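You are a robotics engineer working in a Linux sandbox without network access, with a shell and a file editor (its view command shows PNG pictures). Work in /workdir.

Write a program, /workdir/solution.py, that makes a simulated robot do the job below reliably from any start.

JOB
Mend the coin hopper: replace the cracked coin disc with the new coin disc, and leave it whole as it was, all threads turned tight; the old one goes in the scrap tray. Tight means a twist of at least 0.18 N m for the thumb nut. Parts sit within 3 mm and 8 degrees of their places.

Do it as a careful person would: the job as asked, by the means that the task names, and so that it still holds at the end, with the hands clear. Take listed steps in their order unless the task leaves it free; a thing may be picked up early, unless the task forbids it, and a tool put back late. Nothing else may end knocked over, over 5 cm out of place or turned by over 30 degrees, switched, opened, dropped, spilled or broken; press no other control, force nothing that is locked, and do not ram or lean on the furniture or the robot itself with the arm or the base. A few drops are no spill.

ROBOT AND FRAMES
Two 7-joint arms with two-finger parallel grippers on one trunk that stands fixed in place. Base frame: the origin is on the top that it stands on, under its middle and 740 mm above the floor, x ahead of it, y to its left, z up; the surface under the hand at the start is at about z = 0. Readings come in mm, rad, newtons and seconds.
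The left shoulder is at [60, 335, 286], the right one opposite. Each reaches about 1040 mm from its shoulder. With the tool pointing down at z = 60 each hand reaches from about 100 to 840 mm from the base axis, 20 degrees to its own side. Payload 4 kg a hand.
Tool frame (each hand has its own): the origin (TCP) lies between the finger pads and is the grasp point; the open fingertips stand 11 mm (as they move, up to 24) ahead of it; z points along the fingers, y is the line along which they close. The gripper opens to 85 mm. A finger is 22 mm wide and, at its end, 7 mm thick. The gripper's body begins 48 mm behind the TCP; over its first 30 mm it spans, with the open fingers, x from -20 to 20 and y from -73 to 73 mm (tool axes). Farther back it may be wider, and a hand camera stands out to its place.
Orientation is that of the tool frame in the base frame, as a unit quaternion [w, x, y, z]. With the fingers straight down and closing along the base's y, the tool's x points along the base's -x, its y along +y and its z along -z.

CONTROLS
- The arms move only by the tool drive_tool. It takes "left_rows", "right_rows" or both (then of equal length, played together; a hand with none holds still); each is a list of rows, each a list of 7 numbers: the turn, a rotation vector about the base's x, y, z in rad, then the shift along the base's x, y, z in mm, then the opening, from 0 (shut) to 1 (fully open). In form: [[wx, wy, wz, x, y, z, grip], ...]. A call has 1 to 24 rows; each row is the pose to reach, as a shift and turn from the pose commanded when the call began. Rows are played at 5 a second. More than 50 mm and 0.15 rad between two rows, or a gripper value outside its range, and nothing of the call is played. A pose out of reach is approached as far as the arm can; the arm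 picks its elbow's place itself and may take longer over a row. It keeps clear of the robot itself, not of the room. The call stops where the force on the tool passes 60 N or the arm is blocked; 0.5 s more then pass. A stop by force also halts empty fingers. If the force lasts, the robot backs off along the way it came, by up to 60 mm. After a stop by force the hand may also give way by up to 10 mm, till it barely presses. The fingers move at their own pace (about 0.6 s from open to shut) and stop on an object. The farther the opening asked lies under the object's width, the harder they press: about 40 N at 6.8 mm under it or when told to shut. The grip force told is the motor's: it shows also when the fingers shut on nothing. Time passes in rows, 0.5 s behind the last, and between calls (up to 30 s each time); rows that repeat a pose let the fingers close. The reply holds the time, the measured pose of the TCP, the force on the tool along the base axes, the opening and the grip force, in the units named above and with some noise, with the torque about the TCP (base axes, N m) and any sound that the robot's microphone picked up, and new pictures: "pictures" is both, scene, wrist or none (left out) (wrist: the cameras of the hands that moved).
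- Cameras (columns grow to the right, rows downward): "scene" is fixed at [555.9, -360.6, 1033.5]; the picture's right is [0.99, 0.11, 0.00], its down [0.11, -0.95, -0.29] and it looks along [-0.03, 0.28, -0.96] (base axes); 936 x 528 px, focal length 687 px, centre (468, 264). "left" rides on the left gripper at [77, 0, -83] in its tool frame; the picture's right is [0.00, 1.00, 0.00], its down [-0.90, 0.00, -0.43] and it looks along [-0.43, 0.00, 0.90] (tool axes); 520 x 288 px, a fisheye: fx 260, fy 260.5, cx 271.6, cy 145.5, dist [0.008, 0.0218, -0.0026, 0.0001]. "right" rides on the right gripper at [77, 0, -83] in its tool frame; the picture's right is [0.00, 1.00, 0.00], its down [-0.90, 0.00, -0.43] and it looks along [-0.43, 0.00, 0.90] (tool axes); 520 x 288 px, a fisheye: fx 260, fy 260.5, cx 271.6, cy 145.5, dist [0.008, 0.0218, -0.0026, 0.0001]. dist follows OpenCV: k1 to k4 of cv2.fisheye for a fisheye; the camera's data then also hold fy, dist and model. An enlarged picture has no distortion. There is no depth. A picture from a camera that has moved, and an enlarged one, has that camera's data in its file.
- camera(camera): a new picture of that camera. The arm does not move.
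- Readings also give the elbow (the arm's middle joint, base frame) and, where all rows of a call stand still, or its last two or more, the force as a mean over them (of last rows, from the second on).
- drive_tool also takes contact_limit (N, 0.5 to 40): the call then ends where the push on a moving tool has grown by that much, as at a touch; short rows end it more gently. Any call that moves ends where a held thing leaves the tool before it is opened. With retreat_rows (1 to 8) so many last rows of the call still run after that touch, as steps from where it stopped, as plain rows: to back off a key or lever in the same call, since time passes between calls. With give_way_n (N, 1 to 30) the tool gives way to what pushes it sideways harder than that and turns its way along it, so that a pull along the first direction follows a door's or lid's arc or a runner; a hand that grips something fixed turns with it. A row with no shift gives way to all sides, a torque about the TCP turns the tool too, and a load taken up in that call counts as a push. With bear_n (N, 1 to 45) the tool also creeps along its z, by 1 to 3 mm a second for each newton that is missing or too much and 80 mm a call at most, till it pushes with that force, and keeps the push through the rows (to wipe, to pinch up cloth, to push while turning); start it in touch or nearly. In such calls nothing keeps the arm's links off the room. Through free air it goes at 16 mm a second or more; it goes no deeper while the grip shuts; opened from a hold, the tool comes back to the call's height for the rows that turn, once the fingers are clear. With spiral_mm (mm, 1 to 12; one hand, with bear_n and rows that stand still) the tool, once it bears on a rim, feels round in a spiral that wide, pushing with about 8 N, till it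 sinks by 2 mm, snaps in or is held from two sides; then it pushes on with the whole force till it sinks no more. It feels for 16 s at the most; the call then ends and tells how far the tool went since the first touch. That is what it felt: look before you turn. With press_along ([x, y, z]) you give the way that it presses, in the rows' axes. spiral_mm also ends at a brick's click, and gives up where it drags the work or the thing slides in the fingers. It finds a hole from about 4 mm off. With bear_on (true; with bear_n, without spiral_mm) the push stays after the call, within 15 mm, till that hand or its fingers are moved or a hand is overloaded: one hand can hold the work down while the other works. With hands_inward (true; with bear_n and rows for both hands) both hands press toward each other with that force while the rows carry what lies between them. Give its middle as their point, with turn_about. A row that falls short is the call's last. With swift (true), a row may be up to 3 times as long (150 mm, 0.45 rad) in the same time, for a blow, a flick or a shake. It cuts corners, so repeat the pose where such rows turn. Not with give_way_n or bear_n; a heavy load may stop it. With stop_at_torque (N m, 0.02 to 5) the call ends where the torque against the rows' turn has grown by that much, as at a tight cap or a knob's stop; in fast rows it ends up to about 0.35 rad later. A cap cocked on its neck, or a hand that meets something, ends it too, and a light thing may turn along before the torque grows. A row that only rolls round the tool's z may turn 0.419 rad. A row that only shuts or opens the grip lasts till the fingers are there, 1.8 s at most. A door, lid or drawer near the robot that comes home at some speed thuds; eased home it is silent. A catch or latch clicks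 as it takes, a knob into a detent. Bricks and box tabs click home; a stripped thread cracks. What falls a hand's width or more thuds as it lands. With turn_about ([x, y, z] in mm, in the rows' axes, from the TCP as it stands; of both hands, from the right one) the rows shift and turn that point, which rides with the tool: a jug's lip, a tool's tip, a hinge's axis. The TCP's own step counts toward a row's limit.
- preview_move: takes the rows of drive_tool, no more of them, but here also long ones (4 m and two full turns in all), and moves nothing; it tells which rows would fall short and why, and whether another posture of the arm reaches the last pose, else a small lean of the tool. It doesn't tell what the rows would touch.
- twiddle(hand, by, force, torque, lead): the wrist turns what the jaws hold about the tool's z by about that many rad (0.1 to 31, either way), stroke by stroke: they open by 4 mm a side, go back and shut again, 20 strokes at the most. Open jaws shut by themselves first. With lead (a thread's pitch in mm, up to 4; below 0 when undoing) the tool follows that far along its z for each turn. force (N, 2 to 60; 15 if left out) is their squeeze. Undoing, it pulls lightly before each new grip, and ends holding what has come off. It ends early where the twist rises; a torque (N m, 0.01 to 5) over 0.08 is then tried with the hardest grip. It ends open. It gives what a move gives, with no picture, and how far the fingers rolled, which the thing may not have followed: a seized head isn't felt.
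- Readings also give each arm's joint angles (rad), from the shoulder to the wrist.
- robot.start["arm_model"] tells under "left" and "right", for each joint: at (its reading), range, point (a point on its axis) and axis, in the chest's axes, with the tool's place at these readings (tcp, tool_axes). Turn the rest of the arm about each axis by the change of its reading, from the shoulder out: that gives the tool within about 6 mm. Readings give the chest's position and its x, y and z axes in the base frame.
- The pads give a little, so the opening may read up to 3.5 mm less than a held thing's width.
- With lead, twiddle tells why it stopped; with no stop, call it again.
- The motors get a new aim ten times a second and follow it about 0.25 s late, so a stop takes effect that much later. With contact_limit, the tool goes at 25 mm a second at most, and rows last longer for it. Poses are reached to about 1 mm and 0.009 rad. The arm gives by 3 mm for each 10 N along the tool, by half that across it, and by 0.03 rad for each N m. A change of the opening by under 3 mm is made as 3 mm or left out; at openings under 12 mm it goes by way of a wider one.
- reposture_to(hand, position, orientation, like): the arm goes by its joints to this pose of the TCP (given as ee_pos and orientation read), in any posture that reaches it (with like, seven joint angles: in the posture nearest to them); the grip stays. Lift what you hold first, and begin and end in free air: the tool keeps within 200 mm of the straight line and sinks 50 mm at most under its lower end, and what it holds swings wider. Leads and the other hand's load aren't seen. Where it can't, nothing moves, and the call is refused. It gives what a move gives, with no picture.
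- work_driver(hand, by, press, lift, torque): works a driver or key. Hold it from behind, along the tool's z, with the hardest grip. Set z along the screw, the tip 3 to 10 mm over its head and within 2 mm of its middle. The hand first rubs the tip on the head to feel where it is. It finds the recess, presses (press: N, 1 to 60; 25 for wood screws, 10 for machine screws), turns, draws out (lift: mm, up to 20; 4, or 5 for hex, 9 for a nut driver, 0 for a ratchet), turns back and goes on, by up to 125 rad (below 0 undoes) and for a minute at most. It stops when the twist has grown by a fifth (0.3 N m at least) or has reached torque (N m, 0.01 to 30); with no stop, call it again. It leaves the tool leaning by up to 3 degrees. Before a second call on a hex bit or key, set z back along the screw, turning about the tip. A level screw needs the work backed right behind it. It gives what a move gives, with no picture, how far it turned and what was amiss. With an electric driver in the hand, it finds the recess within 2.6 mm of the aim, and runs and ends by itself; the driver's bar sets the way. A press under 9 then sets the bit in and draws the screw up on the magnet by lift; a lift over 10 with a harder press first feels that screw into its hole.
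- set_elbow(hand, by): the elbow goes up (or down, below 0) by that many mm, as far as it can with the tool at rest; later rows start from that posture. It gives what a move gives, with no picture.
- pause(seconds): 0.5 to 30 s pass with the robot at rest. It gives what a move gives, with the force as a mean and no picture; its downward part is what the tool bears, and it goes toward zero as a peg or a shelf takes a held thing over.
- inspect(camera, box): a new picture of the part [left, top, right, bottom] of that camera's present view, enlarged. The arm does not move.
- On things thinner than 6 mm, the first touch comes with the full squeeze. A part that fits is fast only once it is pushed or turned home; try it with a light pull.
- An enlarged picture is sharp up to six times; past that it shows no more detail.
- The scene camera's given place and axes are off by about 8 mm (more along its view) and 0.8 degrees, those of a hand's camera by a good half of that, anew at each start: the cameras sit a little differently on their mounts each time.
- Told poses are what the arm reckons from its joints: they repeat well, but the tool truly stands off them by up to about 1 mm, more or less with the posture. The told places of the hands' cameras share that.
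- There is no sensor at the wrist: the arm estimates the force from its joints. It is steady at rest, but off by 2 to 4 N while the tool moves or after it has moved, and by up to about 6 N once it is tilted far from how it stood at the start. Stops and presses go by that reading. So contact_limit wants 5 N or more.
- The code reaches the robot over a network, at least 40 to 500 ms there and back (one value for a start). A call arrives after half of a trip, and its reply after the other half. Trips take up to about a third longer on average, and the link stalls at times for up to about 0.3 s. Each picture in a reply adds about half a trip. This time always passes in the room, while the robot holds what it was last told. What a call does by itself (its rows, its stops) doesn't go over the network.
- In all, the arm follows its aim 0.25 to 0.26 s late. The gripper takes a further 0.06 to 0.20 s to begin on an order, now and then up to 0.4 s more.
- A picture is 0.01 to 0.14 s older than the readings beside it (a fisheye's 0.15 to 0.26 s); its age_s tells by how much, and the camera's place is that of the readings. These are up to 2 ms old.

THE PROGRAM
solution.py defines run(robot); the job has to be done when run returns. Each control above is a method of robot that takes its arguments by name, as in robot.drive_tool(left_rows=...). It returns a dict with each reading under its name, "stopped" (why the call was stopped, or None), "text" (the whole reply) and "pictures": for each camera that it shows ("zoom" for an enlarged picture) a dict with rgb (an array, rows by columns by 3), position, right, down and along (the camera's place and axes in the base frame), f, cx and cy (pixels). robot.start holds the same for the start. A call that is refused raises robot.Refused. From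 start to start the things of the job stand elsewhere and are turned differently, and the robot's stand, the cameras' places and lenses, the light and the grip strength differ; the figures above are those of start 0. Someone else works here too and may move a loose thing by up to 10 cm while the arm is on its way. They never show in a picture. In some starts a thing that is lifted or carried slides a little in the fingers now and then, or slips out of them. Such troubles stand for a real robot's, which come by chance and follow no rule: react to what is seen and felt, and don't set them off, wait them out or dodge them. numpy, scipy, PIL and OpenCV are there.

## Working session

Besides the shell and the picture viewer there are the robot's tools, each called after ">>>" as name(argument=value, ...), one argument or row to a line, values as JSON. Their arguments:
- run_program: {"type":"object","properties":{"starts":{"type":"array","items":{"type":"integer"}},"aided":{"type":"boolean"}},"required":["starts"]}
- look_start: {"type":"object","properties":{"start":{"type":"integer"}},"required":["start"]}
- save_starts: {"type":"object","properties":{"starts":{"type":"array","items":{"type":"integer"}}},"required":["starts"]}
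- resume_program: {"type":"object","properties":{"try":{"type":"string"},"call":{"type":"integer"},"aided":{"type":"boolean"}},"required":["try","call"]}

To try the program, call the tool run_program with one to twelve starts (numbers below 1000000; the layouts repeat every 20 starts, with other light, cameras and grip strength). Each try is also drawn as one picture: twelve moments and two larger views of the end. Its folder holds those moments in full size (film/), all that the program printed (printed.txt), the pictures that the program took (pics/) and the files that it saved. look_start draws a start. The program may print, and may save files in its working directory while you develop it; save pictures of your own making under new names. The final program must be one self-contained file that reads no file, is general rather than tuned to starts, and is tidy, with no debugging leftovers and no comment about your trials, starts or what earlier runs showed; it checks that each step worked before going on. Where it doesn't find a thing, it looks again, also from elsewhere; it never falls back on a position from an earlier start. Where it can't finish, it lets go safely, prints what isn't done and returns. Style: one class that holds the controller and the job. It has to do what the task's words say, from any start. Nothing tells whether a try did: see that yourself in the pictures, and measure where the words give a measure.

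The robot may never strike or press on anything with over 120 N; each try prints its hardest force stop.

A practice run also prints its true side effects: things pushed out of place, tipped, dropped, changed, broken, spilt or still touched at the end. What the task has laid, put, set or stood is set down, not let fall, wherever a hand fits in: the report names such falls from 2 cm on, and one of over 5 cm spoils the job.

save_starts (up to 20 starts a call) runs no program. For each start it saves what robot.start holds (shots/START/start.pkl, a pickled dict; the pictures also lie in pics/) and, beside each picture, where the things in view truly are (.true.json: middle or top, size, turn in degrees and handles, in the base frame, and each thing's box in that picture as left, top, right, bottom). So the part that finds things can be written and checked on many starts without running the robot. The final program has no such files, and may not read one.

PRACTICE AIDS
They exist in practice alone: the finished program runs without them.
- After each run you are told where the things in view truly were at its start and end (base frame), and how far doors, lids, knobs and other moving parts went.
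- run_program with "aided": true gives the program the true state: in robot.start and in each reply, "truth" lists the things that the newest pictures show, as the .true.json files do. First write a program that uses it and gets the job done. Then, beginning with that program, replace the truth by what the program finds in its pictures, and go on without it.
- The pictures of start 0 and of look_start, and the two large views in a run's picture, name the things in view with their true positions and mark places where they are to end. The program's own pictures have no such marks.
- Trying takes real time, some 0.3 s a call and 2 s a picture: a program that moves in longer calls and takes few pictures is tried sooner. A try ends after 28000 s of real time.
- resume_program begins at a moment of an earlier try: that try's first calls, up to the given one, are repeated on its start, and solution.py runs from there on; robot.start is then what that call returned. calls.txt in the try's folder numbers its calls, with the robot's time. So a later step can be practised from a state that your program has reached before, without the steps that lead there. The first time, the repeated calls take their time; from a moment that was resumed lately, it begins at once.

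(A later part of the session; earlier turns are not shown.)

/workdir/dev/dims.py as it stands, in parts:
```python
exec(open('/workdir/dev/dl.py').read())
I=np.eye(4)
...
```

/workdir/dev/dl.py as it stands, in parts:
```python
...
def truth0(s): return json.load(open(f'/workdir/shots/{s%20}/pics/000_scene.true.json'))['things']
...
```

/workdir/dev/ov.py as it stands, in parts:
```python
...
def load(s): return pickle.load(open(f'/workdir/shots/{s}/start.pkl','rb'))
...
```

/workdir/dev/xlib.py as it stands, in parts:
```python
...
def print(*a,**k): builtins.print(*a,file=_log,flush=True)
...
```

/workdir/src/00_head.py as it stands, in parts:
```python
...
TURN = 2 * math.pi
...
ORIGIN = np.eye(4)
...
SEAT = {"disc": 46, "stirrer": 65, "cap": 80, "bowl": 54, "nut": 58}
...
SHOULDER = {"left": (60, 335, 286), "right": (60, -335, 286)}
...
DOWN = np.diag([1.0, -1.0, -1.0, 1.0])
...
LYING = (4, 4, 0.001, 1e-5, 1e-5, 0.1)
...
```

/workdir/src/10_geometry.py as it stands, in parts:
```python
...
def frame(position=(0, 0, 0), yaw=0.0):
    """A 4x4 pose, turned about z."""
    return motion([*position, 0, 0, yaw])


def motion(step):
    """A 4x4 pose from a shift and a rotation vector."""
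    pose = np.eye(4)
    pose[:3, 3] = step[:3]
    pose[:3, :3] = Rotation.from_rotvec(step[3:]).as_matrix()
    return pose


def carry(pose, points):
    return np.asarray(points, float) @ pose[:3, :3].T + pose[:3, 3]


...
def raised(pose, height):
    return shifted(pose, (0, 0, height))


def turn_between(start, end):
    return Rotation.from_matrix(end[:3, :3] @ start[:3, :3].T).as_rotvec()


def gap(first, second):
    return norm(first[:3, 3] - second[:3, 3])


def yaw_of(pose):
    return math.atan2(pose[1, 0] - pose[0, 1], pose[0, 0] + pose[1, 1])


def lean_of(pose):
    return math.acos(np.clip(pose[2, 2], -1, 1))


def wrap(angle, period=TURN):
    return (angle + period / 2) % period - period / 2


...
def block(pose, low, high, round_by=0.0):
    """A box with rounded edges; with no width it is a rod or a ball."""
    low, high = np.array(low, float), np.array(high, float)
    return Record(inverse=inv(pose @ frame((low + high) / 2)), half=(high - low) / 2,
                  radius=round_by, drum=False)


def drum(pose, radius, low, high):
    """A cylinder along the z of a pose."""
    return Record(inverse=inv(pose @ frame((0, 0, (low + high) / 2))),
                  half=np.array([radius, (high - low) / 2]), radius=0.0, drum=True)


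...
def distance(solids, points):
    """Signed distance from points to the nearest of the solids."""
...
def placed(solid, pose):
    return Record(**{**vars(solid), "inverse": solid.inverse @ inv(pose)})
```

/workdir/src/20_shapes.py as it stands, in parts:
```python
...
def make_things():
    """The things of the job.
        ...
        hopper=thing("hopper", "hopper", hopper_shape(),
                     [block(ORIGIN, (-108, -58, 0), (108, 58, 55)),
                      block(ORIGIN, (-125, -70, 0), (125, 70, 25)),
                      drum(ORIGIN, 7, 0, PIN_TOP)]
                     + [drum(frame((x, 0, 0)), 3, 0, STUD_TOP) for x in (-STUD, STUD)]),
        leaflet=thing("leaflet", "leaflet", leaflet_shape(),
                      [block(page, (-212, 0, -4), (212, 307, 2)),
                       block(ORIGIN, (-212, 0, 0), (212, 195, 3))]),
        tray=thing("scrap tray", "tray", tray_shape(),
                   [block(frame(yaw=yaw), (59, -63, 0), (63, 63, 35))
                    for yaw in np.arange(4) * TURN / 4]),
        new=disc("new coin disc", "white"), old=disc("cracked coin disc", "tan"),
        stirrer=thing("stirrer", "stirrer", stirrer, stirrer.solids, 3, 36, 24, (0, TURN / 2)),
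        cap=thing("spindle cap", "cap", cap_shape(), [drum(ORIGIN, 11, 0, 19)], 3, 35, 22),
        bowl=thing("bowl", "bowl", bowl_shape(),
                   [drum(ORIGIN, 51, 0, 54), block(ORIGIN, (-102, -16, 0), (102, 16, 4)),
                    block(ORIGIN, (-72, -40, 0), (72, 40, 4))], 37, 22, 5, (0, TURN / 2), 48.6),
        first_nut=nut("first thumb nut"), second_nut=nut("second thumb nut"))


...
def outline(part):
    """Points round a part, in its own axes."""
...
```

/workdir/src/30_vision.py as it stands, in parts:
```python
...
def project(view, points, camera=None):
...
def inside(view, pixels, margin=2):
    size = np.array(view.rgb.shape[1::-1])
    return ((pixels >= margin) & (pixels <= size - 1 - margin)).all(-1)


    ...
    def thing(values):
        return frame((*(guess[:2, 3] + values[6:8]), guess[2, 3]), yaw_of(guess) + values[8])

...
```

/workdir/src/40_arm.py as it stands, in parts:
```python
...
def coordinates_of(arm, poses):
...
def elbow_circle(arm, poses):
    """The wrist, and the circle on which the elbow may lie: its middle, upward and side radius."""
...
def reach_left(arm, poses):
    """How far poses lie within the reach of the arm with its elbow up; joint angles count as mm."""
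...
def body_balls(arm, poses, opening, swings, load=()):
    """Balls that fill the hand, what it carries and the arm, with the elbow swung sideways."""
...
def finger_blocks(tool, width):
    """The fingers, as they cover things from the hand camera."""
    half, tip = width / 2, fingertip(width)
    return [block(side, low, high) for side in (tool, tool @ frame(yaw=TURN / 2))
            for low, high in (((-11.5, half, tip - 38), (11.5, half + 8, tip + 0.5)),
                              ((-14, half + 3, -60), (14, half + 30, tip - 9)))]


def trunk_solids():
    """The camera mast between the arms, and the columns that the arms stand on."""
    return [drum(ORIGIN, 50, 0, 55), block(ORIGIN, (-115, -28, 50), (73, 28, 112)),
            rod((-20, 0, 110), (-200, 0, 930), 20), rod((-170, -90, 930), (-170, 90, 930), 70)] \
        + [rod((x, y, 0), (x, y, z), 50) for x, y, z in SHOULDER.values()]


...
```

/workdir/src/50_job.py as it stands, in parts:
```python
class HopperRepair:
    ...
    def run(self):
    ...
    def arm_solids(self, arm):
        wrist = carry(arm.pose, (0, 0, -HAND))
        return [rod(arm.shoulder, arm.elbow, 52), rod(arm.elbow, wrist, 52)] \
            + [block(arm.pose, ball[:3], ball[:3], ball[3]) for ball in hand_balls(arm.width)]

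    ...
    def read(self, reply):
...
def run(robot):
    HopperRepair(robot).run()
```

```bash
cd /workdir; cat dev/build.sh dev/dl.py; cat dev/xlib.py | head -120
```

```text
#!/bin/bash
# build.sh [tail.py ...] -> solution.py
cd /workdir; cat src/[0-8]*.py "$@" > solution.py; python3 -m py_compile solution.py && wc -l solution.py
import glob,json,pickle,sys,time,os
for f in sorted(glob.glob('/workdir/src/[0-8]*.py')): exec(compile(open(f).read(),f,'exec'))
np.set_printoptions(precision=2,suppress=True,linewidth=200)
def loadpic(f):
    d=json.load(open(f[:-4]+'.json')); d['rgb']=cv2.imread(f)[...,::-1].copy(); return d
def draw(view,shape,pose,res=None,img=None,k=2):
    if img is None: img=cv2.resize(np.uint8(np.clip(view.rgb[...,::-1],0,255)),None,fx=k,fy=k,interpolation=cv2.INTER_CUBIC)
    e=visible_edges(view,shape,pose)
    for u in project(view,carry(pose,e[:,:3])):
        if abs(u).max()<5000: cv2.circle(img,tuple(np.round(((u+.5)*k-.5)*16).astype(int)),20,(255,0,255),-1,cv2.LINE_AA,4)
    if res is not None and res.share>0:
        for u in project(view,carry(pose,res.points)): cv2.circle(img,tuple(np.round(((u+.5)*k-.5)*16).astype(int)),20,(0,200,0),-1,cv2.LINE_AA,4)
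    return img
def mont(ims,cols,H=None,out='/workdir/v.png'):
    if H: ims=[cv2.resize(i,None,fx=H/i.shape[0],fy=H/i.shape[0],interpolation=cv2.INTER_AREA) for i in ims]
    H=max(i.shape[0] for i in ims); W=max(i.shape[1] for i in ims)
    o=np.zeros(((len(ims)+cols-1)//cols*H,cols*W,3),np.uint8)
    for k,i in enumerate(ims): o[k//cols*H:k//cols*H+i.shape[0],k%cols*W:k%cols*W+i.shape[1]]=i
    cv2.imwrite(out,o)
def truth0(s): return json.load(open(f'/workdir/shots/{s%20}/pics/000_scene.true.json'))['things']
def tget(s,n): return [t for t in truth0(s) if t['name']==n]
def zooms(run): return sorted(glob.glob(f'/workdir/runs/{run}/pics/*zoom.png'))
def rect(view,pose,z,half,res,tick=10):
    xs=np.arange(-half[0],half[0],res); ys=np.arange(half[1],-half[1],-res)
    P=np.stack(np.meshgrid(xs,ys,[z]),-1)[:,:,0]
    img=np.uint8(np.clip(sample(view.rgb,project(view,carry(pose,P)))[...,::-1],0,255)).copy()
    for x in np.arange(-(half[0]//tick)*tick,half[0],tick):
        for y in np.arange(-(half[1]//tick)*tick,half[1],tick):
            cv2.circle(img,(int(round((x+half[0])/res)),int(round((half[1]-y)/res))),2 if x==0 or y==0 else 1,(0,255,0) if x%(5*tick) or y%(5*tick) else (0,0,255),-1)
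    return img
import numpy as np, cv2, math, json
from scipy.spatial.transform import Rotation as Rot
np.set_printoptions(precision=2,suppress=True,linewidth=200)
def down(yaw):
    c,s=math.cos(yaw),math.sin(yaw)
    return np.array([[-c,-s,0],[-s,c,0],[0,0,-1.]])
class X:
    def __init__(s,robot,hand='right'):
        s.robot=robot; s.r=robot.start; s.h=hand
        s.g=min(1,s.r[hand+'_grip_width']/85)
        s.truth={}
        s.note(s.r)
    def note(s,r):
        if s.h+'_ee_pos' in r: s.r=r
        if r.get('truth'):
            s.truth=r['truth']
        return r
    @property
    def p(s): return np.array(s.r[s.h+'_ee_pos'],float)
    @property
    def R(s):
        q=s.r[s.h+'_orientation']; return Rot.from_quat([q[1],q[2],q[3],q[0]]).as_matrix()
    @property
    def yaw(s): return math.atan2(-s.R[1,0],-s.R[0,0])
    def show(s,tag=''):
        r=s.r;h=s.h
        print(tag,'t',r['t'],'p',s.p,'yaw %.3f'%s.yaw,'F',r[h+'_wrist_force'],'T',r[h+'_torque'],'w',r[h+'_grip_width'],'gf',r[h+'_grasp_force'],'q7',r[h+'_joint angles'][6],'stop',(r['stopped'] or '')[:60])
        ex=[l for l in r['text'].split('\n') if not l.startswith(('left','right','chest','t:','stopped'))]
        if ex: print('      ',ex)
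    def drive(s,rows,**k):
        return s.note(s.robot.drive_tool(**{s.h+'_rows':[list(map(float,x)) for x in rows]},**k))
    def go(s,p=None,dyaw=0,g=None,step=45,R=None,hold=0,**k):
        if g is not None: s.g=g/85
        d=np.zeros(3) if p is None else np.array(p,float)-s.p
        w=np.array([0,0,dyaw]) if R is None else Rot.from_matrix(R@s.R.T).as_rotvec()
        n=max(1,int(math.ceil(max(np.linalg.norm(d)/step,np.linalg.norm(w)/0.14))))
        i=0
        while i<n:
            m=min(24-hold,n-i)
            rows=[[*(w*(j+1)/n),*(d*(j+1)/n),s.g] for j in range(m)]
            i+=m
            if i==n: rows+=[rows[-1]]*hold
            r=s.drive(rows,**k)
            if r['stopped']: break
        return r
    def rel(s,d,**k): return s.go(s.p+np.array(d),**k)
    def grip(s,w):
        s.g=w/85; return s.drive([[0,0,0,0,0,0,s.g]])
    def cam(s,c=None): return s.note(s.robot.camera(camera=c or s.h))
    def zoom(s,box,c=None): return s.note(s.robot.inspect(camera=c or s.h,box=[int(b) for b in box]))
    def tw(s,**k): return s.note(s.robot.twiddle(hand=s.h,**k))
    def tr(s,*names):
        for t in s.truth:
            if not names or any(n in t['name'] for n in names): print('     T',t['name'],t.get('centre'),t.get('yaw'),t.get('tilt'),t.get('foot_top_z'))
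import time
def roll(x,ang,dz,step=0.4,**k):
    n=int(math.ceil(abs(ang)/step))
    return x.drive([[0,0,ang*(i+1)/n,0,0,dz*(i+1)/n,x.g] for i in range(n)],**k)

def look(x,P,half=25):
    """zoom the hand camera on base point P"""
    pos=x.p+x.R@np.array([77,0,-83.]); d=x.R.T@(np.array(P,float)-pos)
    c=np.array([d@[0,1,0],d@[-.902,0,-.431],d@[-.431,0,.902]])
    r=math.hypot(c[0],c[1]); th=math.atan2(r,c[2]); k=260*th/max(r,1e-9)
    u,v=271.6+k*c[0],145.5+k*c[1]; h=260*half/np.linalg.norm(d)
    return x.zoom([max(0,u-h),max(0,v-h),min(519,u+h),min(287,v+h)])
def setdown(x,xy,z,opening):
    x.go([*xy,x.p[2]]); x.go([*xy,z+8]); x.go([*xy,z-6],step=7,contact_limit=6); x.show('set')
    x.grip(opening); x.rel([0,0,60]); look(x,[*xy,10],45)

def fine(x,p,R=None):
    for i in range(2):
        x.go(p,R=R)
def pick(x,xy,z,yaw,opening,close=0):
    x.go([*x.p[:2],170]); x.go([*xy,170],R=down(yaw),g=opening); x.note(x.robot.set_elbow(hand=x.h,by=300)); x.go([*xy,z+30],R=down(yaw)); x.go([*xy,z],R=down(yaw)); x.grip(close); x.show('picked'); x.go([*xy,170])
import builtins
_log=open('log.txt','w')
def print(*a,**k): builtins.print(*a,file=_log,flush=True)
def wrap(a): return (a+math.pi)%(2*math.pi)-math.pi
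def azim(x,p): return math.atan2(p[1]-(335 if x.h=='left' else -335),p[0]-60)
def goto(x,p,rho,**k):
    cur=x.r[x.h+'_joint angles'][6]*(1 if x.h=='right' else -1)
    r0=x.yaw-azim(x,x.p)+math.pi; r0=cur+wrap(r0-cur)
    return x.go(p,dyaw=rho-r0+wrap(azim(x,p)-azim(x,x.p)),**k)
def up(x): x.note(x.robot.set_elbow(hand=x.h,by=300))
```

```bash
cd /workdir && python3 -c "
import json,pickle
t=json.load(open('shots/0/pics/000_scene.true.json'))
for x in t['things']: print(x)
s=pickle.load(open('shots/0/start.pkl','rb'))
print({k:(v if k not in('pictures','arm_model','text') else '...') for k,v in s.items()})
print(s['arm_model']['right'])
print({k:v for k,v in s['pictures']['right'].items() if k!='rgb'})
"; cat dev/t7.py | head -60; ls runs/011_start0; head -30 runs/011_start0/calls.txt
```

```text
{'name': 'coin disc', 'centre': [713.0, -104.0, 10.0], 'size': [83.0, 83.0, 19.0], 'yaw': 101.0, 'tilt': 0, 'foot_top_z': [0.0, 19.0], 'box': [562, 277, 617, 331]}
{'name': 'stirrer', 'centre': [500.0, -20.0, 72.0], 'size': [62.0, 24.0, 14.0], 'yaw': 0.0, 'tilt': 0, 'foot_top_z': [65.0, 79.0], 'box': [435, 216, 477, 230]}
{'name': 'hopper bowl', 'centre': [500.0, -20.0, 81.0], 'size': [204.0, 101.0, 54.0], 'yaw': 0.0, 'tilt': 0, 'foot_top_z': [54.0, 108.0], 'box': [389, 179, 524, 259]}
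{'name': 'spindle cap', 'centre': [500.0, -20.0, 89.0], 'size': [22.0, 22.0, 19.0], 'yaw': 0.0, 'tilt': 0, 'foot_top_z': [80.0, 99.0], 'box': [448, 208, 463, 226]}
{'name': 'thumb nut', 'centre': [412.0, -20.0, 67.0], 'size': [28.0, 27.0, 17.0], 'yaw': 0.0, 'tilt': 0, 'foot_top_z': [58.0, 75.0], 'box': [387, 205, 406, 225]}
{'name': 'thumb nut', 'centre': [588.0, -20.0, 67.0], 'size': [28.0, 27.0, 17.0], 'yaw': 0.0, 'tilt': 0, 'foot_top_z': [58.0, 75.0], 'box': [506, 218, 526, 238]}
{'name': 'cracked coin disc', 'centre': [500.0, -20.0, 56.0], 'size': [83.0, 83.0, 19.0], 'yaw': 0.0, 'tilt': 0, 'foot_top_z': [46.0, 65.0], 'box': [431, 201, 482, 244]}
{'name': 'scrap', 'top': [757.0, 100.0, 4.0], 'size': [119.0, 119.0], 'yaw': 23.0}
{'name': 'coin hopper leaflet', 'centre': [409.0, 181.0, 133.0], 'size': [420.0, 193.0, 265.0], 'yaw': -2.0, 'tilt': 0, 'foot_top_z': [0.0, 265.0], 'box': [258, 0, 570, 186]}
{'stopped': None, 'text': '...', 't': 0.0, 'left_ee_pos': [419.0, 190.0, 325.0], 'left_orientation': [0.0, 0.0, 1.0, 0.0], 'left_wrist_force': [0.1, -0.1, 0.2], 'left_torque': [0.01, 0.02, 0.0], 'left_grip_width': 85.2, 'left_grasp_force': 0.0, 'left_joint angles': [0.012, 0.215, -0.445, 1.581, 0.094, 1.367, 2.674], 'left_elbow': [147.0, 335.0, 697.9], 'right_ee_pos': [427.0, -170.7, 285.2], 'right_orientation': [0.0, 0.0, 1.0, 0.0], 'right_wrist_force': [0.0, 0.0, 0.0], 'right_torque': [0.01, -0.01, 0.01], 'right_grip_width': 85.2, 'right_grasp_force': 0.0, 'right_joint angles': [-0.182, 0.344, -0.803, 1.628, 0.257, 1.279, 2.475], 'right_elbow': [194.0, -361.8, 683.0], 'chest position': [-0.1, -0.0, 286.0], 'chest axes': [[1.0, 0.0, 0.0], [0.0, 1.0, 0.0], [0.0, 0.0, 1.0]], 'pictures': '...', 'arm_model': '...'}
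{'at': [-0.18186, 0.34418, -0.80303, 1.62752, 0.25604, 1.2795, 2.47488], 'range': [[-3.05433, 3.05433], [-2.19911, 2.19911], [-3.05433, 3.05433], [0.03491, 2.53073], [-3.05433, 3.05433], [-2.04204, 2.04204], [-3.05433, 3.05433]], 'point': [[60.0, -330.0, -128.3], [59.0, -335.3, 0.0], [127.7, -354.4, 198.1], [194.1, -362.1, 397.7], [347.6, -233.6, 339.3], [427.3, -170.8, 308.8], [427.1, -170.6, 141.4]], 'axis': [[0.0, 0.0, 1.0], [0.1808, 0.9835, 0.0], [-0.3319, 0.061, -0.9413], [-0.5405, 0.8056, 0.2428], [-0.753, -0.5919, 0.2874], [-0.6179, 0.7863, 0.0002], [0.0003, 0.0, 1.0]], 'slides': [False, False, False, False, False, False, False], 'tcp': [427.1, -170.6, -0.7], 'tool_axes': [[-1.0, 0.0006, 0.0003], [0.0006, 1.0, 0.0], [-0.0003, 0.0, -1.0]]}
{'position': array([ 349.4, -170.4,  367.8]), 'right': array([8.e-04, 1.e+00, 1.e-03]), 'down': array([ 0.9021, -0.001 ,  0.4314]), 'along': array([ 4.314e-01,  6.000e-04, -9.021e-01]), 'f': 260.0, 'cx': 271.6, 'cy': 145.5, 'fy': 260.5, 'dist': array([ 0.008 ,  0.0218, -0.0026,  0.0001]), 'model': 'fisheye', 'age_s': 0.211}
exec(open('/workdir/dev/dims.py').read())
sh=hopper_shape(); ds=disc_shape('white')
for s in (20,21,22,24,25,30,31,32,34,36,37):
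    H=np.array(tget(s,'hopper bowl')[0]['centre']); H[2]=0; z=zooms(f'012_start{s}')
    st=pickle.load(open(f'/workdir/shots/{s%20}/start.pkl','rb'))
    C=I; G=frame(H+[10,-15,0],.02); S=[]; sr=[]
    for k,f in enumerate(z[:4]):
        v=make_view(loadpic(f),C)
        c=search(v,sh,[raised(p,dz) for p in turned_copies(sh,G,.05) for dz in (-6,0,6)],grid(45 if k==0 else 14,2),2)
        r=max([fit(v,sh,p,[5,5,5,.02,.02,.05]) for p in c],key=lambda r:r.share); sr.append(r.share)
        S.append((v.told,inv(v.pose)@r.pose)); C,G,bad=solve_hand_eye(S,G,sh)
    M=np.eye(4); M[:3,:3]=Rotation.from_matrix(np.column_stack([[0,1,0],[-.9021,0,-.4314],[-.4314,0,.9021]])).as_matrix(); M[:3,3]=[77,0,-83]
    o=f'{s} sh {np.round(sr,2)} C {C[:3,3]} {np.degrees(Rotation.from_matrix(C[:3,:3]).as_rotvec())} H {(G[:3,3]-H)[:2]} {math.degrees(yaw_of(G)):.2f} bad {bad:.1f}'
    ps=[]
    for f,zz in ((z[4],None),(z[5],31)):
        v=make_view(loadpic(f),C); tool=v.told@inv(M); c=tool[:3,3].copy(); c[2]=0 if zz is None else c[2]-zz
        r=max([fit(v,ds,p,[3,3,3,.02,.02,.1]) for p in search(v,ds,turned_copies(ds,frame(c)),grid(10,1.5),1.5)],key=lambda r:r.share)
        o+=f' | {r.share:.2f} {(inv(tool)@r.pose)[:3,3] if zz else r.pose[2,3].round(2)} lean {math.degrees(lean_of(r.pose)):.2f}'
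    print(o)
calls.txt
film
film.png
pics
printed.txt
solution.py
1 3.6 s drive_tool
2 8.6 s drive_tool
3 9.7 s drive_tool
4 10.7 s drive_tool
5 12.0 s drive_tool
6 17.4 s drive_tool
7 19.0 s drive_tool
8 24.1 s drive_tool
9 25.7 s drive_tool
10 30.8 s drive_tool
11 31.9 s drive_tool
12 37.2 s drive_tool
13 38.9 s drive_tool
14 44.1 s drive_tool
15 45.3 s drive_tool
16 50.5 s drive_tool
17 52.2 s drive_tool
18 57.5 s drive_tool
19 58.6 s drive_tool
20 64.0 s drive_tool
21 65.5 s drive_tool
22 70.8 s drive_tool
23 71.8 s drive_tool
24 77.0 s drive_tool
25 78.7 s drive_tool
26 83.9 s drive_tool
27 85.2 s drive_tool
28 86.1 s drive_tool
29 87.1 s drive_tool
30 92.4 s drive_tool
```

```bash
cd /workdir && cat > dev/mock.py <<'EOF'
exec(open('/workdir/dev/dl.py').read())
import traceback
class Refused(Exception): pass
def world_of(s):
    T=truth0(s); g=lambda n:[t for t in T if t['name']==n]
    P=lambda t,z:frame((*t.get('centre',t.get('top'))[:2],z),math.radians(t['yaw']))
    W={}
    H=P(g('hopper bowl')[0],0)
    L=g('coin hopper leaflet')[0]; L=P(L,0)@frame((0,-96,0))
    if carry(inv(H),L[:3,3])[1]<0: H=H@frame(yaw=math.pi)
    W['hopper']=H; W['leaflet']=L
    TR={13:(19,-157),15:(79,-120),19:(224,-189)}
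    tr=g('scrap'); W['scrap tray']=P(tr[0],0) if tr else frame((*TR[s%20],0))
    W['new coin disc']=P(g('coin disc')[0],0)
    for n,k,x in (('cracked coin disc','disc',0),('stirrer','stirrer',0),('spindle cap','cap',0),('bowl','bowl',0),('first thumb nut','nut',88),('second thumb nut','nut',-88)):
        W[n]=H@frame((x,0,SEAT[k]))
    return W
class Mock:
    Refused=Refused
    def __init__(s,n,seed=None):
        s.start=pickle.load(open(f'/workdir/shots/{n%20}/start.pkl','rb')); s.W=world_of(n); s.t=0; s.calls=0; s.pics=0
        s.A={}; s.log=[]; s.warn=[]; s.things={t.name:t for t in vars(make_things()).values()}
        for a in SHOULDER:
            w,x,y,z=s.start[a+'_orientation']
            s.A[a]=Record(name=a,shoulder=np.array(SHOULDER[a],float),pose=motion([*s.start[a+'_ee_pos'],*Rotation.from_quat([x,y,z,w]).as_rotvec()]),width=85,held=None,hold=None,roll=s.start[a+'_joint angles'][6]*(1 if a=='right' else -1),tz=0,swing=0)
        s.thread={'first thumb nut':0,'second thumb nut':0}; s.minroom=(1e3,); s.minreach=(1e3,); s.trace=[]
    def reply(s,stopped=None,text=''):
        r={'stopped':stopped,'text':text,'t':s.t,'pictures':{}}; s.calls+=1; s.t+=0.3
        for a,A in s.A.items():
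            q=Rotation.from_matrix(A.pose[:3,:3]).as_quat()
            _,m,u,sd=elbow_circle(A,A.pose[None])
            r.update({a+'_ee_pos':list(A.pose[:3,3]),a+'_orientation':[q[3],*q[:3]],a+'_grip_width':A.width,a+'_torque':[0,0,A.tz],a+'_wrist_force':[0,0,0],a+'_joint angles':[0]*6+[A.roll*(1 if a=='right' else -1)],a+'_elbow':list((m+u*math.cos(A.swing)+sd*math.sin(A.swing))[0])})
        return r
    def pause(s,seconds): s.t+=seconds; return s.reply()
    def set_elbow(s,hand,by): s.t+=1.5; s.A[hand].swing=0; return s.reply()
    def support(s,name,pose):
        k=s.things[name].kind; H=s.W['hopper']; p=carry(inv(H),pose[:3,3])
        if k=='nut':
            if min(norm(p[:2]-(x,0)) for x in (88,-88))<3: return 64
        elif norm(p[:2])<3: return SEAT[k]
        if np.abs(carry(inv(s.W['scrap tray']),pose[:3,3])[:2]).max()<60: return 4
        return 0
    def drive_tool(s,left_rows=None,right_rows=None,**o):
        A=s.A['left' if left_rows else 'right']; rows=np.array(left_rows or right_rows)
        assert 1<=len(rows)<=24,len(rows)
        P0=A.pose.copy(); prev=P0; stopped=None; text=''; s.t+=0.5
        for r in rows:
            P=motion([0,0,0,*r[:3]])@P0; P[:3,3]=P0[:3,3]+r[3:6]
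            d=gap(P,prev); w=turn_between(prev,P); pure=norm(np.cross(w,P[:3,2]))<0.01
            assert d<=50 and norm(w)<=(0.419 if pure else 0.15),(d,w)
            s.t+=max(.2,d/25 if 'contact_limit' in o else 0)
            op=r[6]*85
            if A.held and op>s.things[A.held].width+1:
                n=A.held; A.held=None; A.tz=0
                drop=s.W[n][2,3]-s.support(n,s.W[n])
                if drop>3 and s.thread.get(n,99)>6: s.warn.append(f'drop {n} {drop:.0f}')
            if not A.held:
                for n,t in s.things.items():
                    if t.width and op<t.width-1<A.width:
                        tip=carry(inv(s.W[n])@A.pose,(0,0,24))
                        if abs(norm(tip[:2])-t.aside)<(12 if abs(A.pose[2,2])<.99 else 4) and abs(tip[2]-t.tips)<(9 if abs(A.pose[2,2])<.99 else 5) and not (n in('cracked coin disc','new coin disc','stirrer') and any(o_ is not n and norm(s.W[o_][:2,3]-s.W[n][:2,3])<3 and 0<s.W[o_][2,3]-s.W[n][2,3]<20 and o_!='bowl' for o_ in s.W)):
                            A.held=n; A.hold=inv(A.pose)@s.W[n]; break
            A.width=s.things[A.held].width if A.held else op
            if A.held:
                n=A.held; Q=P@A.hold
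                if n in s.thread and s.support(n,s.W[n])==64 and s.W[n][2,3]<=64.5 and (s.thread[n]<6 or w[2]<-.01):
                    s.thread[n]=min(s.thread[n],6)+w[2]/TURN
                    if s.thread[n]<=0: s.thread[n]=0; A.tz=0.45 if op<5 else 0.25
                    s.W[n][2,3]=58+min(6,s.thread[n])
                    if P[2,3]-prev[2,3]>1 and abs(w[2])<.01 and s.thread[n]<6:
                        stopped='force'; 
                        if 'contact_limit' not in o: s.warn.append('pull on nut')
                    A.hold=inv(P)@s.W[n]
                else:
                    z=s.support(n,Q)
                    if Q[2,3]<z-1e-6 and P[2,3]<prev[2,3]:
                        if 'contact_limit' not in o and Q[2,3]<z-1: s.warn.append(f'ram {n} {Q[2,3]-z:.1f}')
                        P=raised(P,z-Q[2,3]); stopped='force' if o else None
                        if n=='spindle cap' and o.get('contact_limit',0)>13: text='heard: snap'
                    s.W[n]=P@A.hold
            A.pose=P; prev=P
            c=coordinates_of(A,P[None])[0]; dr=wrap(c[3]-A.roll); A.roll+=dr; A.swing=np.clip(A.swing+.43*dr,-1,1)
            if abs(A.roll)>3.05: s.warn.append(f'roll {A.roll:.2f}')
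            rl=reach_left(A,P[None])[0]; s.minreach=min(s.minreach,(round(rl,1),s.calls,A.name))
            B=s.A['left' if A.name=='right' else 'right']
            mb,rb=body_balls(B,B.pose[None],B.width,(0,))
            sol=trunk_solids()+[placed(b,s.W[n]) for n,t in s.things.items() for b in t.bulk if n in('leaflet',)]+[block(ORIGIN,m,m,r_) for m,r_ in zip(mb[0],rb)] if s.check else []
            if sol:
                m,r_=body_balls(A,P[None],A.width,(-abs(A.swing),abs(A.swing))); s.minroom=min(s.minroom,(round((distance(sol,m)-r_).min()),s.calls,A.name))
            s.trace.append((s.calls,A.name,P[:3,3].copy(),A.roll))
            if stopped: break
        return s.reply(stopped,text)
    check=True
class Sim(HopperRepair):
    def cam(self,camera):
        v=Record(**vars(self.cameras[camera].lens))
        if camera in self.arms: v.told=self.arms[camera].pose@self.arms[camera].mount
        v.pose=v.told; return v
    def picture(self,camera): self.robot.pics+=1; self.robot.t+=.4; return self.cam(camera)
    def shown(self,thing,camera):
        v=self.cam(camera); P=self.robot.W[thing.name]; pts=carry(P,thing.shape.edges[::5,:3])
        ok=inside(v,project(v,pts))&(carry(inv(v.pose),pts)[:,2]>0)
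        if camera=='scene':
            for a in self.arms.values():
                rays=pts[:,None]+(v.pose[:3,3]-pts)[:,None]*np.linspace(0,.8,30)[:,None]
                ok&=distance(self.arm_solids(a),rays).min(1)>0
        else:
            a=self.arms[camera]; rays=pts[:,None]+(v.pose[:3,3]-pts)[:,None]*np.linspace(0,.9,40)[:,None]
            ok&=distance(finger_blocks(a.pose,a.width),rays).min(1)>0
        return ok.mean()
    def spot(self,thing,camera,view,places):
        if self.shown(thing,camera)>.5:
            thing.pose,thing.seen_by=self.robot.W[thing.name].copy(),camera; return True
        return False
    def spot_leaflet(self,camera,view):
        self.things.leaflet.pose,self.things.leaflet.seen_by=self.robot.W['leaflet'],camera; return True
    def sight(self,thing,camera,pose,reach,freedom=LYING):
        P=self.robot.W[thing.name].copy(); self.robot.pics+=1; self.robot.t+=.4
        sh=self.shown(thing,camera)
        if thing.shape.period: P=P@frame(yaw=round(wrap(yaw_of(pose)-yaw_of(P))/thing.shape.period)*thing.shape.period)
        else: P=P@frame(yaw=wrap(yaw_of(pose)-yaw_of(P)))
        if sh<.5: self.robot.warn.append(f'view {thing.name} {sh:.2f}')
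        return self.cam(camera),Record(pose=P,share=1,shown=sh) if sh>.3 and norm((P-pose)[:2,3])<reach+2 else None
    def check_hold(self,arm,most_lean): self.robot.pics+=1; self.robot.t+=.4
    def attempt(self,title,step,arguments):
        t=time.process_time(); c=self.robot.calls; t0=self.robot.t
        if self.robot.mover: self.robot.mover(title)
        super().attempt(title,step,arguments)
        self.robot.log.append((title,round(time.process_time()-t,1),self.robot.calls-c,round(self.robot.t-t0)))
    def set_down(self,arm,place):
        self.robot.log.append(('   down',arm.name,arm.held.name,place[:2,3].round(),round(math.degrees(lean_of(arm.pose@DOWN)))))
        super().set_down(arm,place)
Mock.mover=None
if __name__=='__main__':
    import io,contextlib
    verbose='-v' in sys.argv
    for n in [int(a) for a in sys.argv[1:] if a.isdigit()]:
        R=Mock(n); J=Sim(R); out=io.StringIO(); t=time.process_time()
        if '-m' in sys.argv:
            rng=np.random.default_rng(n)
            def mover(title):
                for key,name in (('fit the new','new coin disc'),('lay the','scrap tray'),('fit the stirrer','stirrer'),('fit the bowl','bowl'),('fit the first','first thumb nut')):
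                    if title.startswith(key) and rng.random()<.5:
                        for _ in range(50):
                            a=rng.uniform(0,TURN); P=frame(rng.uniform(40,100)*np.array([math.cos(a),math.sin(a),0]))@R.W[name]@frame(yaw=rng.uniform(-.5,.5))
                            sol=trunk_solids()+[placed(b,R.W[m]) for m,t_ in R.things.items() if m!=name for b in t_.bulk]+[drum(R.W['scrap tray'],60,0,30)]*(name!='scrap tray')
                            if distance(sol,carry(P,outline(R.things[name]))).min()>12: R.W[name]=P; R.log.append(('   moved',name,P[:2,3].round())); break
            R.mover=mover
        with contextlib.redirect_stdout(out):
            try: J.run()
            except Exception: print(traceback.format_exc())
        print(f'== {n} main {J.main and J.main.name} t {R.t:.0f} calls {R.calls} pics {R.pics} cpu {time.process_time()-t:.0f} room {R.minroom} reach {R.minreach}',R.warn[:6],flush=True)
        print('\n'.join(l for l in out.getvalue().split('\n') if l and not l.startswith('Done')))
        for l in R.log:
            if verbose or l[0].startswith('   ') and (l[0]=='   moved' or l[1]!=J.main.name or l[4] or 'disc' in l[2]): print('  ',*l)
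EOF
timeout 550 python3 dev/mock.py 0 -v
```

```text
== 0 main right t 612 calls 305 pics 47 cpu 5 room (-61, 73, 'right') reach (np.float64(19.2), 146, 'right') []
The hopper is mended.
   find the hopper 0.0 0 0
   calibrate the hand camera 1.0 8 22
   find the new disc and the tray 0.0 0 0
      down right first thumb nut [ 530. -170.] 0
   take off the first thumb nut 0.6 35 86
      down right second thumb nut [ 410. -170.] 0
   take off the second thumb nut 0.6 40 94
      down right bowl [230. -20.] 0
   take off the bowl 0.3 17 29
      down right spindle cap [ 470. -230.] 0
   take off the spindle cap 0.2 12 20
      down right stirrer [ 620. -170.] 0
   take off the stirrer 0.2 14 23
      down right cracked coin disc [750.  97.] 22
   lay the cracked disc in the scrap tray 0.2 15 26
   fit the new coin disc 0.2 12 22
   fit the stirrer 0.1 14 24
   fit the spindle cap 0.2 14 22
   fit the bowl 0.2 15 25
   fit the first thumb nut 0.6 53 107
   fit the second thumb nut 0.6 55 107
   clear the hands 0.0 1 4
```

```bash
cd /workdir && python3 - <<'EOF'
import re
s=open('dev/mock.py').read()
s=s.replace("""                m,r_=body_balls(A,P[None],A.width,(-abs(A.swing),abs(A.swing))); s.minroom=min(s.minroom,(round((distance(sol,m)-r_).min()),s.calls,A.name))""",
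"""                m,r_=body_balls(A,P[None],A.width,(-min(.9,abs(A.swing)),min(.9,abs(A.swing))))
                for key,so in (('trunk',sol[:6]),('leaf',sol[6:8]+[block(s.W['hopper'],(-700,455,0),(700,500,900))]),('arm',sol[8:])):
                    d_=(distance(so,m)-r_)[0]; s.minroom[key]=min(s.minroom.get(key,(1e3,)),(round(d_.min()),s.calls,A.name[0],int(d_.argmin())))""").replace("s.minroom=(1e3,)","s.minroom={}").replace("(round(rl,1),s.calls","(round(rl),s.calls")
open('dev/mock.py','w').write(s)
EOF
(timeout 550 python3 dev/mock.py 0 1 2 3 4 5 6 7 8 9 > /tmp/a.txt &  timeout 550 python3 dev/mock.py 10 11 12 13 14 15 16 17 18 19 > /tmp/b.txt; wait); cat /tmp/a.txt /tmp/b.txt | cut -c1-260
```

```text
== 0 main right t 612 calls 305 pics 47 cpu 6 room {'trunk': (83, 0, 'l', 5), 'leaf': (27, 92, 'l', 18), 'arm': (-45, 50, 'r', 18)} reach (19, 146, 'right') []
The hopper is mended.
      down right cracked coin disc [750.  97.] 22
== 1 main left t 615 calls 305 pics 47 cpu 6 room {'trunk': (63, 124, 'l', 12), 'leaf': (44, 171, 'l', 7), 'arm': (80, 50, 'l', 17)} reach (21, 0, 'right') []
The hopper is mended.
      down left cracked coin disc [717. -40.] 12
== 2 main right t 626 calls 309 pics 47 cpu 5 room {'trunk': (-8, 77, 'r', 18), 'leaf': (26, 0, 'l', 18), 'arm': (-52, 51, 'r', 19)} reach (17, 93, 'right') []
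The hopper is mended.
      down right cracked coin disc [772.  38.] 22
== 3 main left t 623 calls 310 pics 48 cpu 6 room {'trunk': (83, 0, 'r', 4), 'leaf': (27, 0, 'r', 24), 'arm': (37, 39, 'l', 24)} reach (8, 51, 'left') []
The hopper is mended.
      down left cracked coin disc [255.  64.] 0
== 4 main left t 621 calls 305 pics 48 cpu 6 room {'trunk': (67, 80, 'l', 24), 'leaf': (56, 91, 'l', 7), 'arm': (116, 49, 'l', 17)} reach (21, 0, 'right') []
The hopper is mended.
      down left cracked coin disc [675.  91.] 0
== 5 main right t 234 calls 100 pics 14 cpu 6 room {'trunk': (74, 77, 'r', 18), 'leaf': (26, 91, 'l', 18), 'arm': (-51, 77, 'r', 18)} reach (26, 0, 'left') []
Trouble: there is no clear way for the arm.
Trouble: there is no clear way for the arm.
Trouble: there is no clear way for the arm.
Trouble: there is no clear way for the arm.
Trouble: there is no clear way for the arm.
Trouble: there is no clear way for the arm.
Trouble: there is no clear way for the arm.
Trouble: there is no clear way for the arm.
Stopped: too many tries to take off the bowl. Not done: take off the bowl; take off the spindle cap; take off the stirrer; lay the cracked disc in the scrap tray; fit the new coin disc; fit the stirrer; fit the spindle cap; fit the bowl; fit the first thumb nu
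== 6 main right t 707 calls 361 pics 47 cpu 7 room {'trunk': (2, 12, 'r', 18), 'leaf': (16, 145, 'r', 10), 'arm': (87, 358, 'r', 9)} reach (-16, 0, 'left') ['roll -3.11', 'roll -3.08']
The hopper is mended.
      down right cracked coin disc [ 343. -235.] 0
== 7 main left t 727 calls 386 pics 47 cpu 7 room {'trunk': (-18, 14, 'l', 24), 'leaf': (22, 195, 'l', 10), 'arm': (99, 186, 'l', 17)} reach (8, 173, 'left') []
The hopper is mended.
      down left cracked coin disc [ 338. -316.] 0
== 8 main right t 236 calls 101 pics 14 cpu 6 room {'trunk': (-8, 77, 'r', 18), 'leaf': (28, 0, 'l', 18), 'arm': (-52, 51, 'r', 19)} reach (9, 1, 'right') []
Trouble: there is no clear way for the arm.
Trouble: there is no clear way for the arm.
Trouble: there is no clear way for the arm.
Trouble: there is no clear way for the arm.
Trouble: there is no clear way for the arm.
Trouble: there is no clear way for the arm.
Trouble: there is no clear way for the arm.
Trouble: there is no clear way for the arm.
Stopped: too many tries to take off the bowl. Not done: take off the bowl; take off the spindle cap; take off the stirrer; lay the cracked disc in the scrap tray; fit the new coin disc; fit the stirrer; fit the spindle cap; fit the bowl; fit the first thumb nu
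== 9 main right t 631 calls 307 pics 47 cpu 6 room {'trunk': (31, 143, 'r', 12), 'leaf': (18, 153, 'r', 6), 'arm': (111, 303, 'r', 9)} reach (4, 303, 'right') []
The hopper is mended.
      down right cracked coin disc [ 298. -181.] 0
== 10 main right t 238 calls 104 pics 14 cpu 7 room {'trunk': (72, 76, 'r', 18), 'leaf': (25, 0, 'l', 18), 'arm': (-52, 51, 'r', 19)} reach (16, 1, 'right') []
Trouble: there is no clear way for the arm.
Trouble: there is no clear way for the arm.
Trouble: there is no clear way for the arm.
Trouble: there is no clear way for the arm.
Trouble: there is no clear way for the arm.
Trouble: there is no clear way for the arm.
Trouble: there is no clear way for the arm.
Trouble: there is no clear way for the arm.
Stopped: too many tries to take off the bowl. Not done: take off the bowl; take off the spindle cap; take off the stirrer; lay the cracked disc in the scrap tray; fit the new coin disc; fit the stirrer; fit the spindle cap; fit the bowl; fit the first thumb nu
== 11 main left t 620 calls 305 pics 47 cpu 5 room {'trunk': (67, 80, 'l', 24), 'leaf': (59, 304, 'l', 23), 'arm': (140, 122, 'l', 17)} reach (20, 0, 'right') []
The hopper is mended.
      down left cracked coin disc [781. -17.] 22
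== 12 main right t 238 calls 104 pics 14 cpu 6 room {'trunk': (72, 76, 'r', 18), 'leaf': (25, 0, 'l', 18), 'arm': (-52, 51, 'r', 19)} reach (17, 1, 'right') []
Trouble: there is no clear way for the arm.
Trouble: there is no clear way for the arm.
Trouble: there is no clear way for the arm.
Trouble: there is no clear way for the arm.
Trouble: there is no clear way for the arm.
Trouble: there is no clear way for the arm.
Trouble: there is no clear way for the arm.
Trouble: there is no clear way for the arm.
Stopped: too many tries to take off the bowl. Not done: take off the bowl; take off the spindle cap; take off the stirrer; lay the cracked disc in the scrap tray; fit the new coin disc; fit the stirrer; fit the spindle cap; fit the bowl; fit the first thumb nu
== 13 main left t 708 calls 379 pics 47 cpu 6 room {'trunk': (-18, 14, 'l', 24), 'leaf': (20, 1, 'l', 0), 'arm': (102, 181, 'l', 17)} reach (-13, 0, 'right') ['roll 3.08']
The hopper is mended.
      down left cracked coin disc [  16. -165.] 22
== 14 main right t 626 calls 308 pics 47 cpu 5 room {'trunk': (-8, 77, 'r', 18), 'leaf': (28, 0, 'l', 18), 'arm': (-61, 95, 'r', 20)} reach (17, 127, 'right') []
The hopper is mended.
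      down right cracked coin disc [625.  32.] 0
== 15 main right t 648 calls 324 pics 47 cpu 6 room {'trunk': (23, 38, 'r', 18), 'leaf': (26, 136, 'r', 4), 'arm': (67, 99, 'r', 17)} reach (2, 131, 'right') []
The hopper is mended.
      down right cracked coin disc [  79. -120.] 12
== 16 main left t 626 calls 309 pics 47 cpu 5 room {'trunk': (34, 185, 'l', 24), 'leaf': (48, 139, 'l', 23), 'arm': (80, 50, 'l', 17)} reach (8, 0, 'right') []
The hopper is mended.
      down left cracked coin disc [754.  32.] 12
== 17 main right t 635 calls 316 pics 47 cpu 6 room {'trunk': (63, 129, 'r', 12), 'leaf': (27, 0, 'l', 18), 'arm': (-49, 304, 'r', 19)} reach (10, 139, 'right') []
The hopper is mended.
      down right cracked coin disc [763. -21.] 12
== 18 main left t 647 calls 321 pics 50 cpu 6 room {'trunk': (35, 157, 'l', 6), 'leaf': (-9, 40, 'l', 18), 'arm': (100, 163, 'l', 17)} reach (16, 266, 'left') []
The hopper is mended.
      down left cracked coin disc [667. 102.] 0
      down left new coin disc [ 200. -260.] 22
== 19 main right t 691 calls 354 pics 50 cpu 6 room {'trunk': (2, 11, 'r', 18), 'leaf': (30, 160, 'r', 7), 'arm': (87, 350, 'r', 9)} reach (4, 350, 'right') []
Trouble: there is no clear way for the arm.
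The hopper is mended.
      down right cracked coin disc [ 217. -186.] 12
      down right new coin disc [ 560. -210.] 12
```

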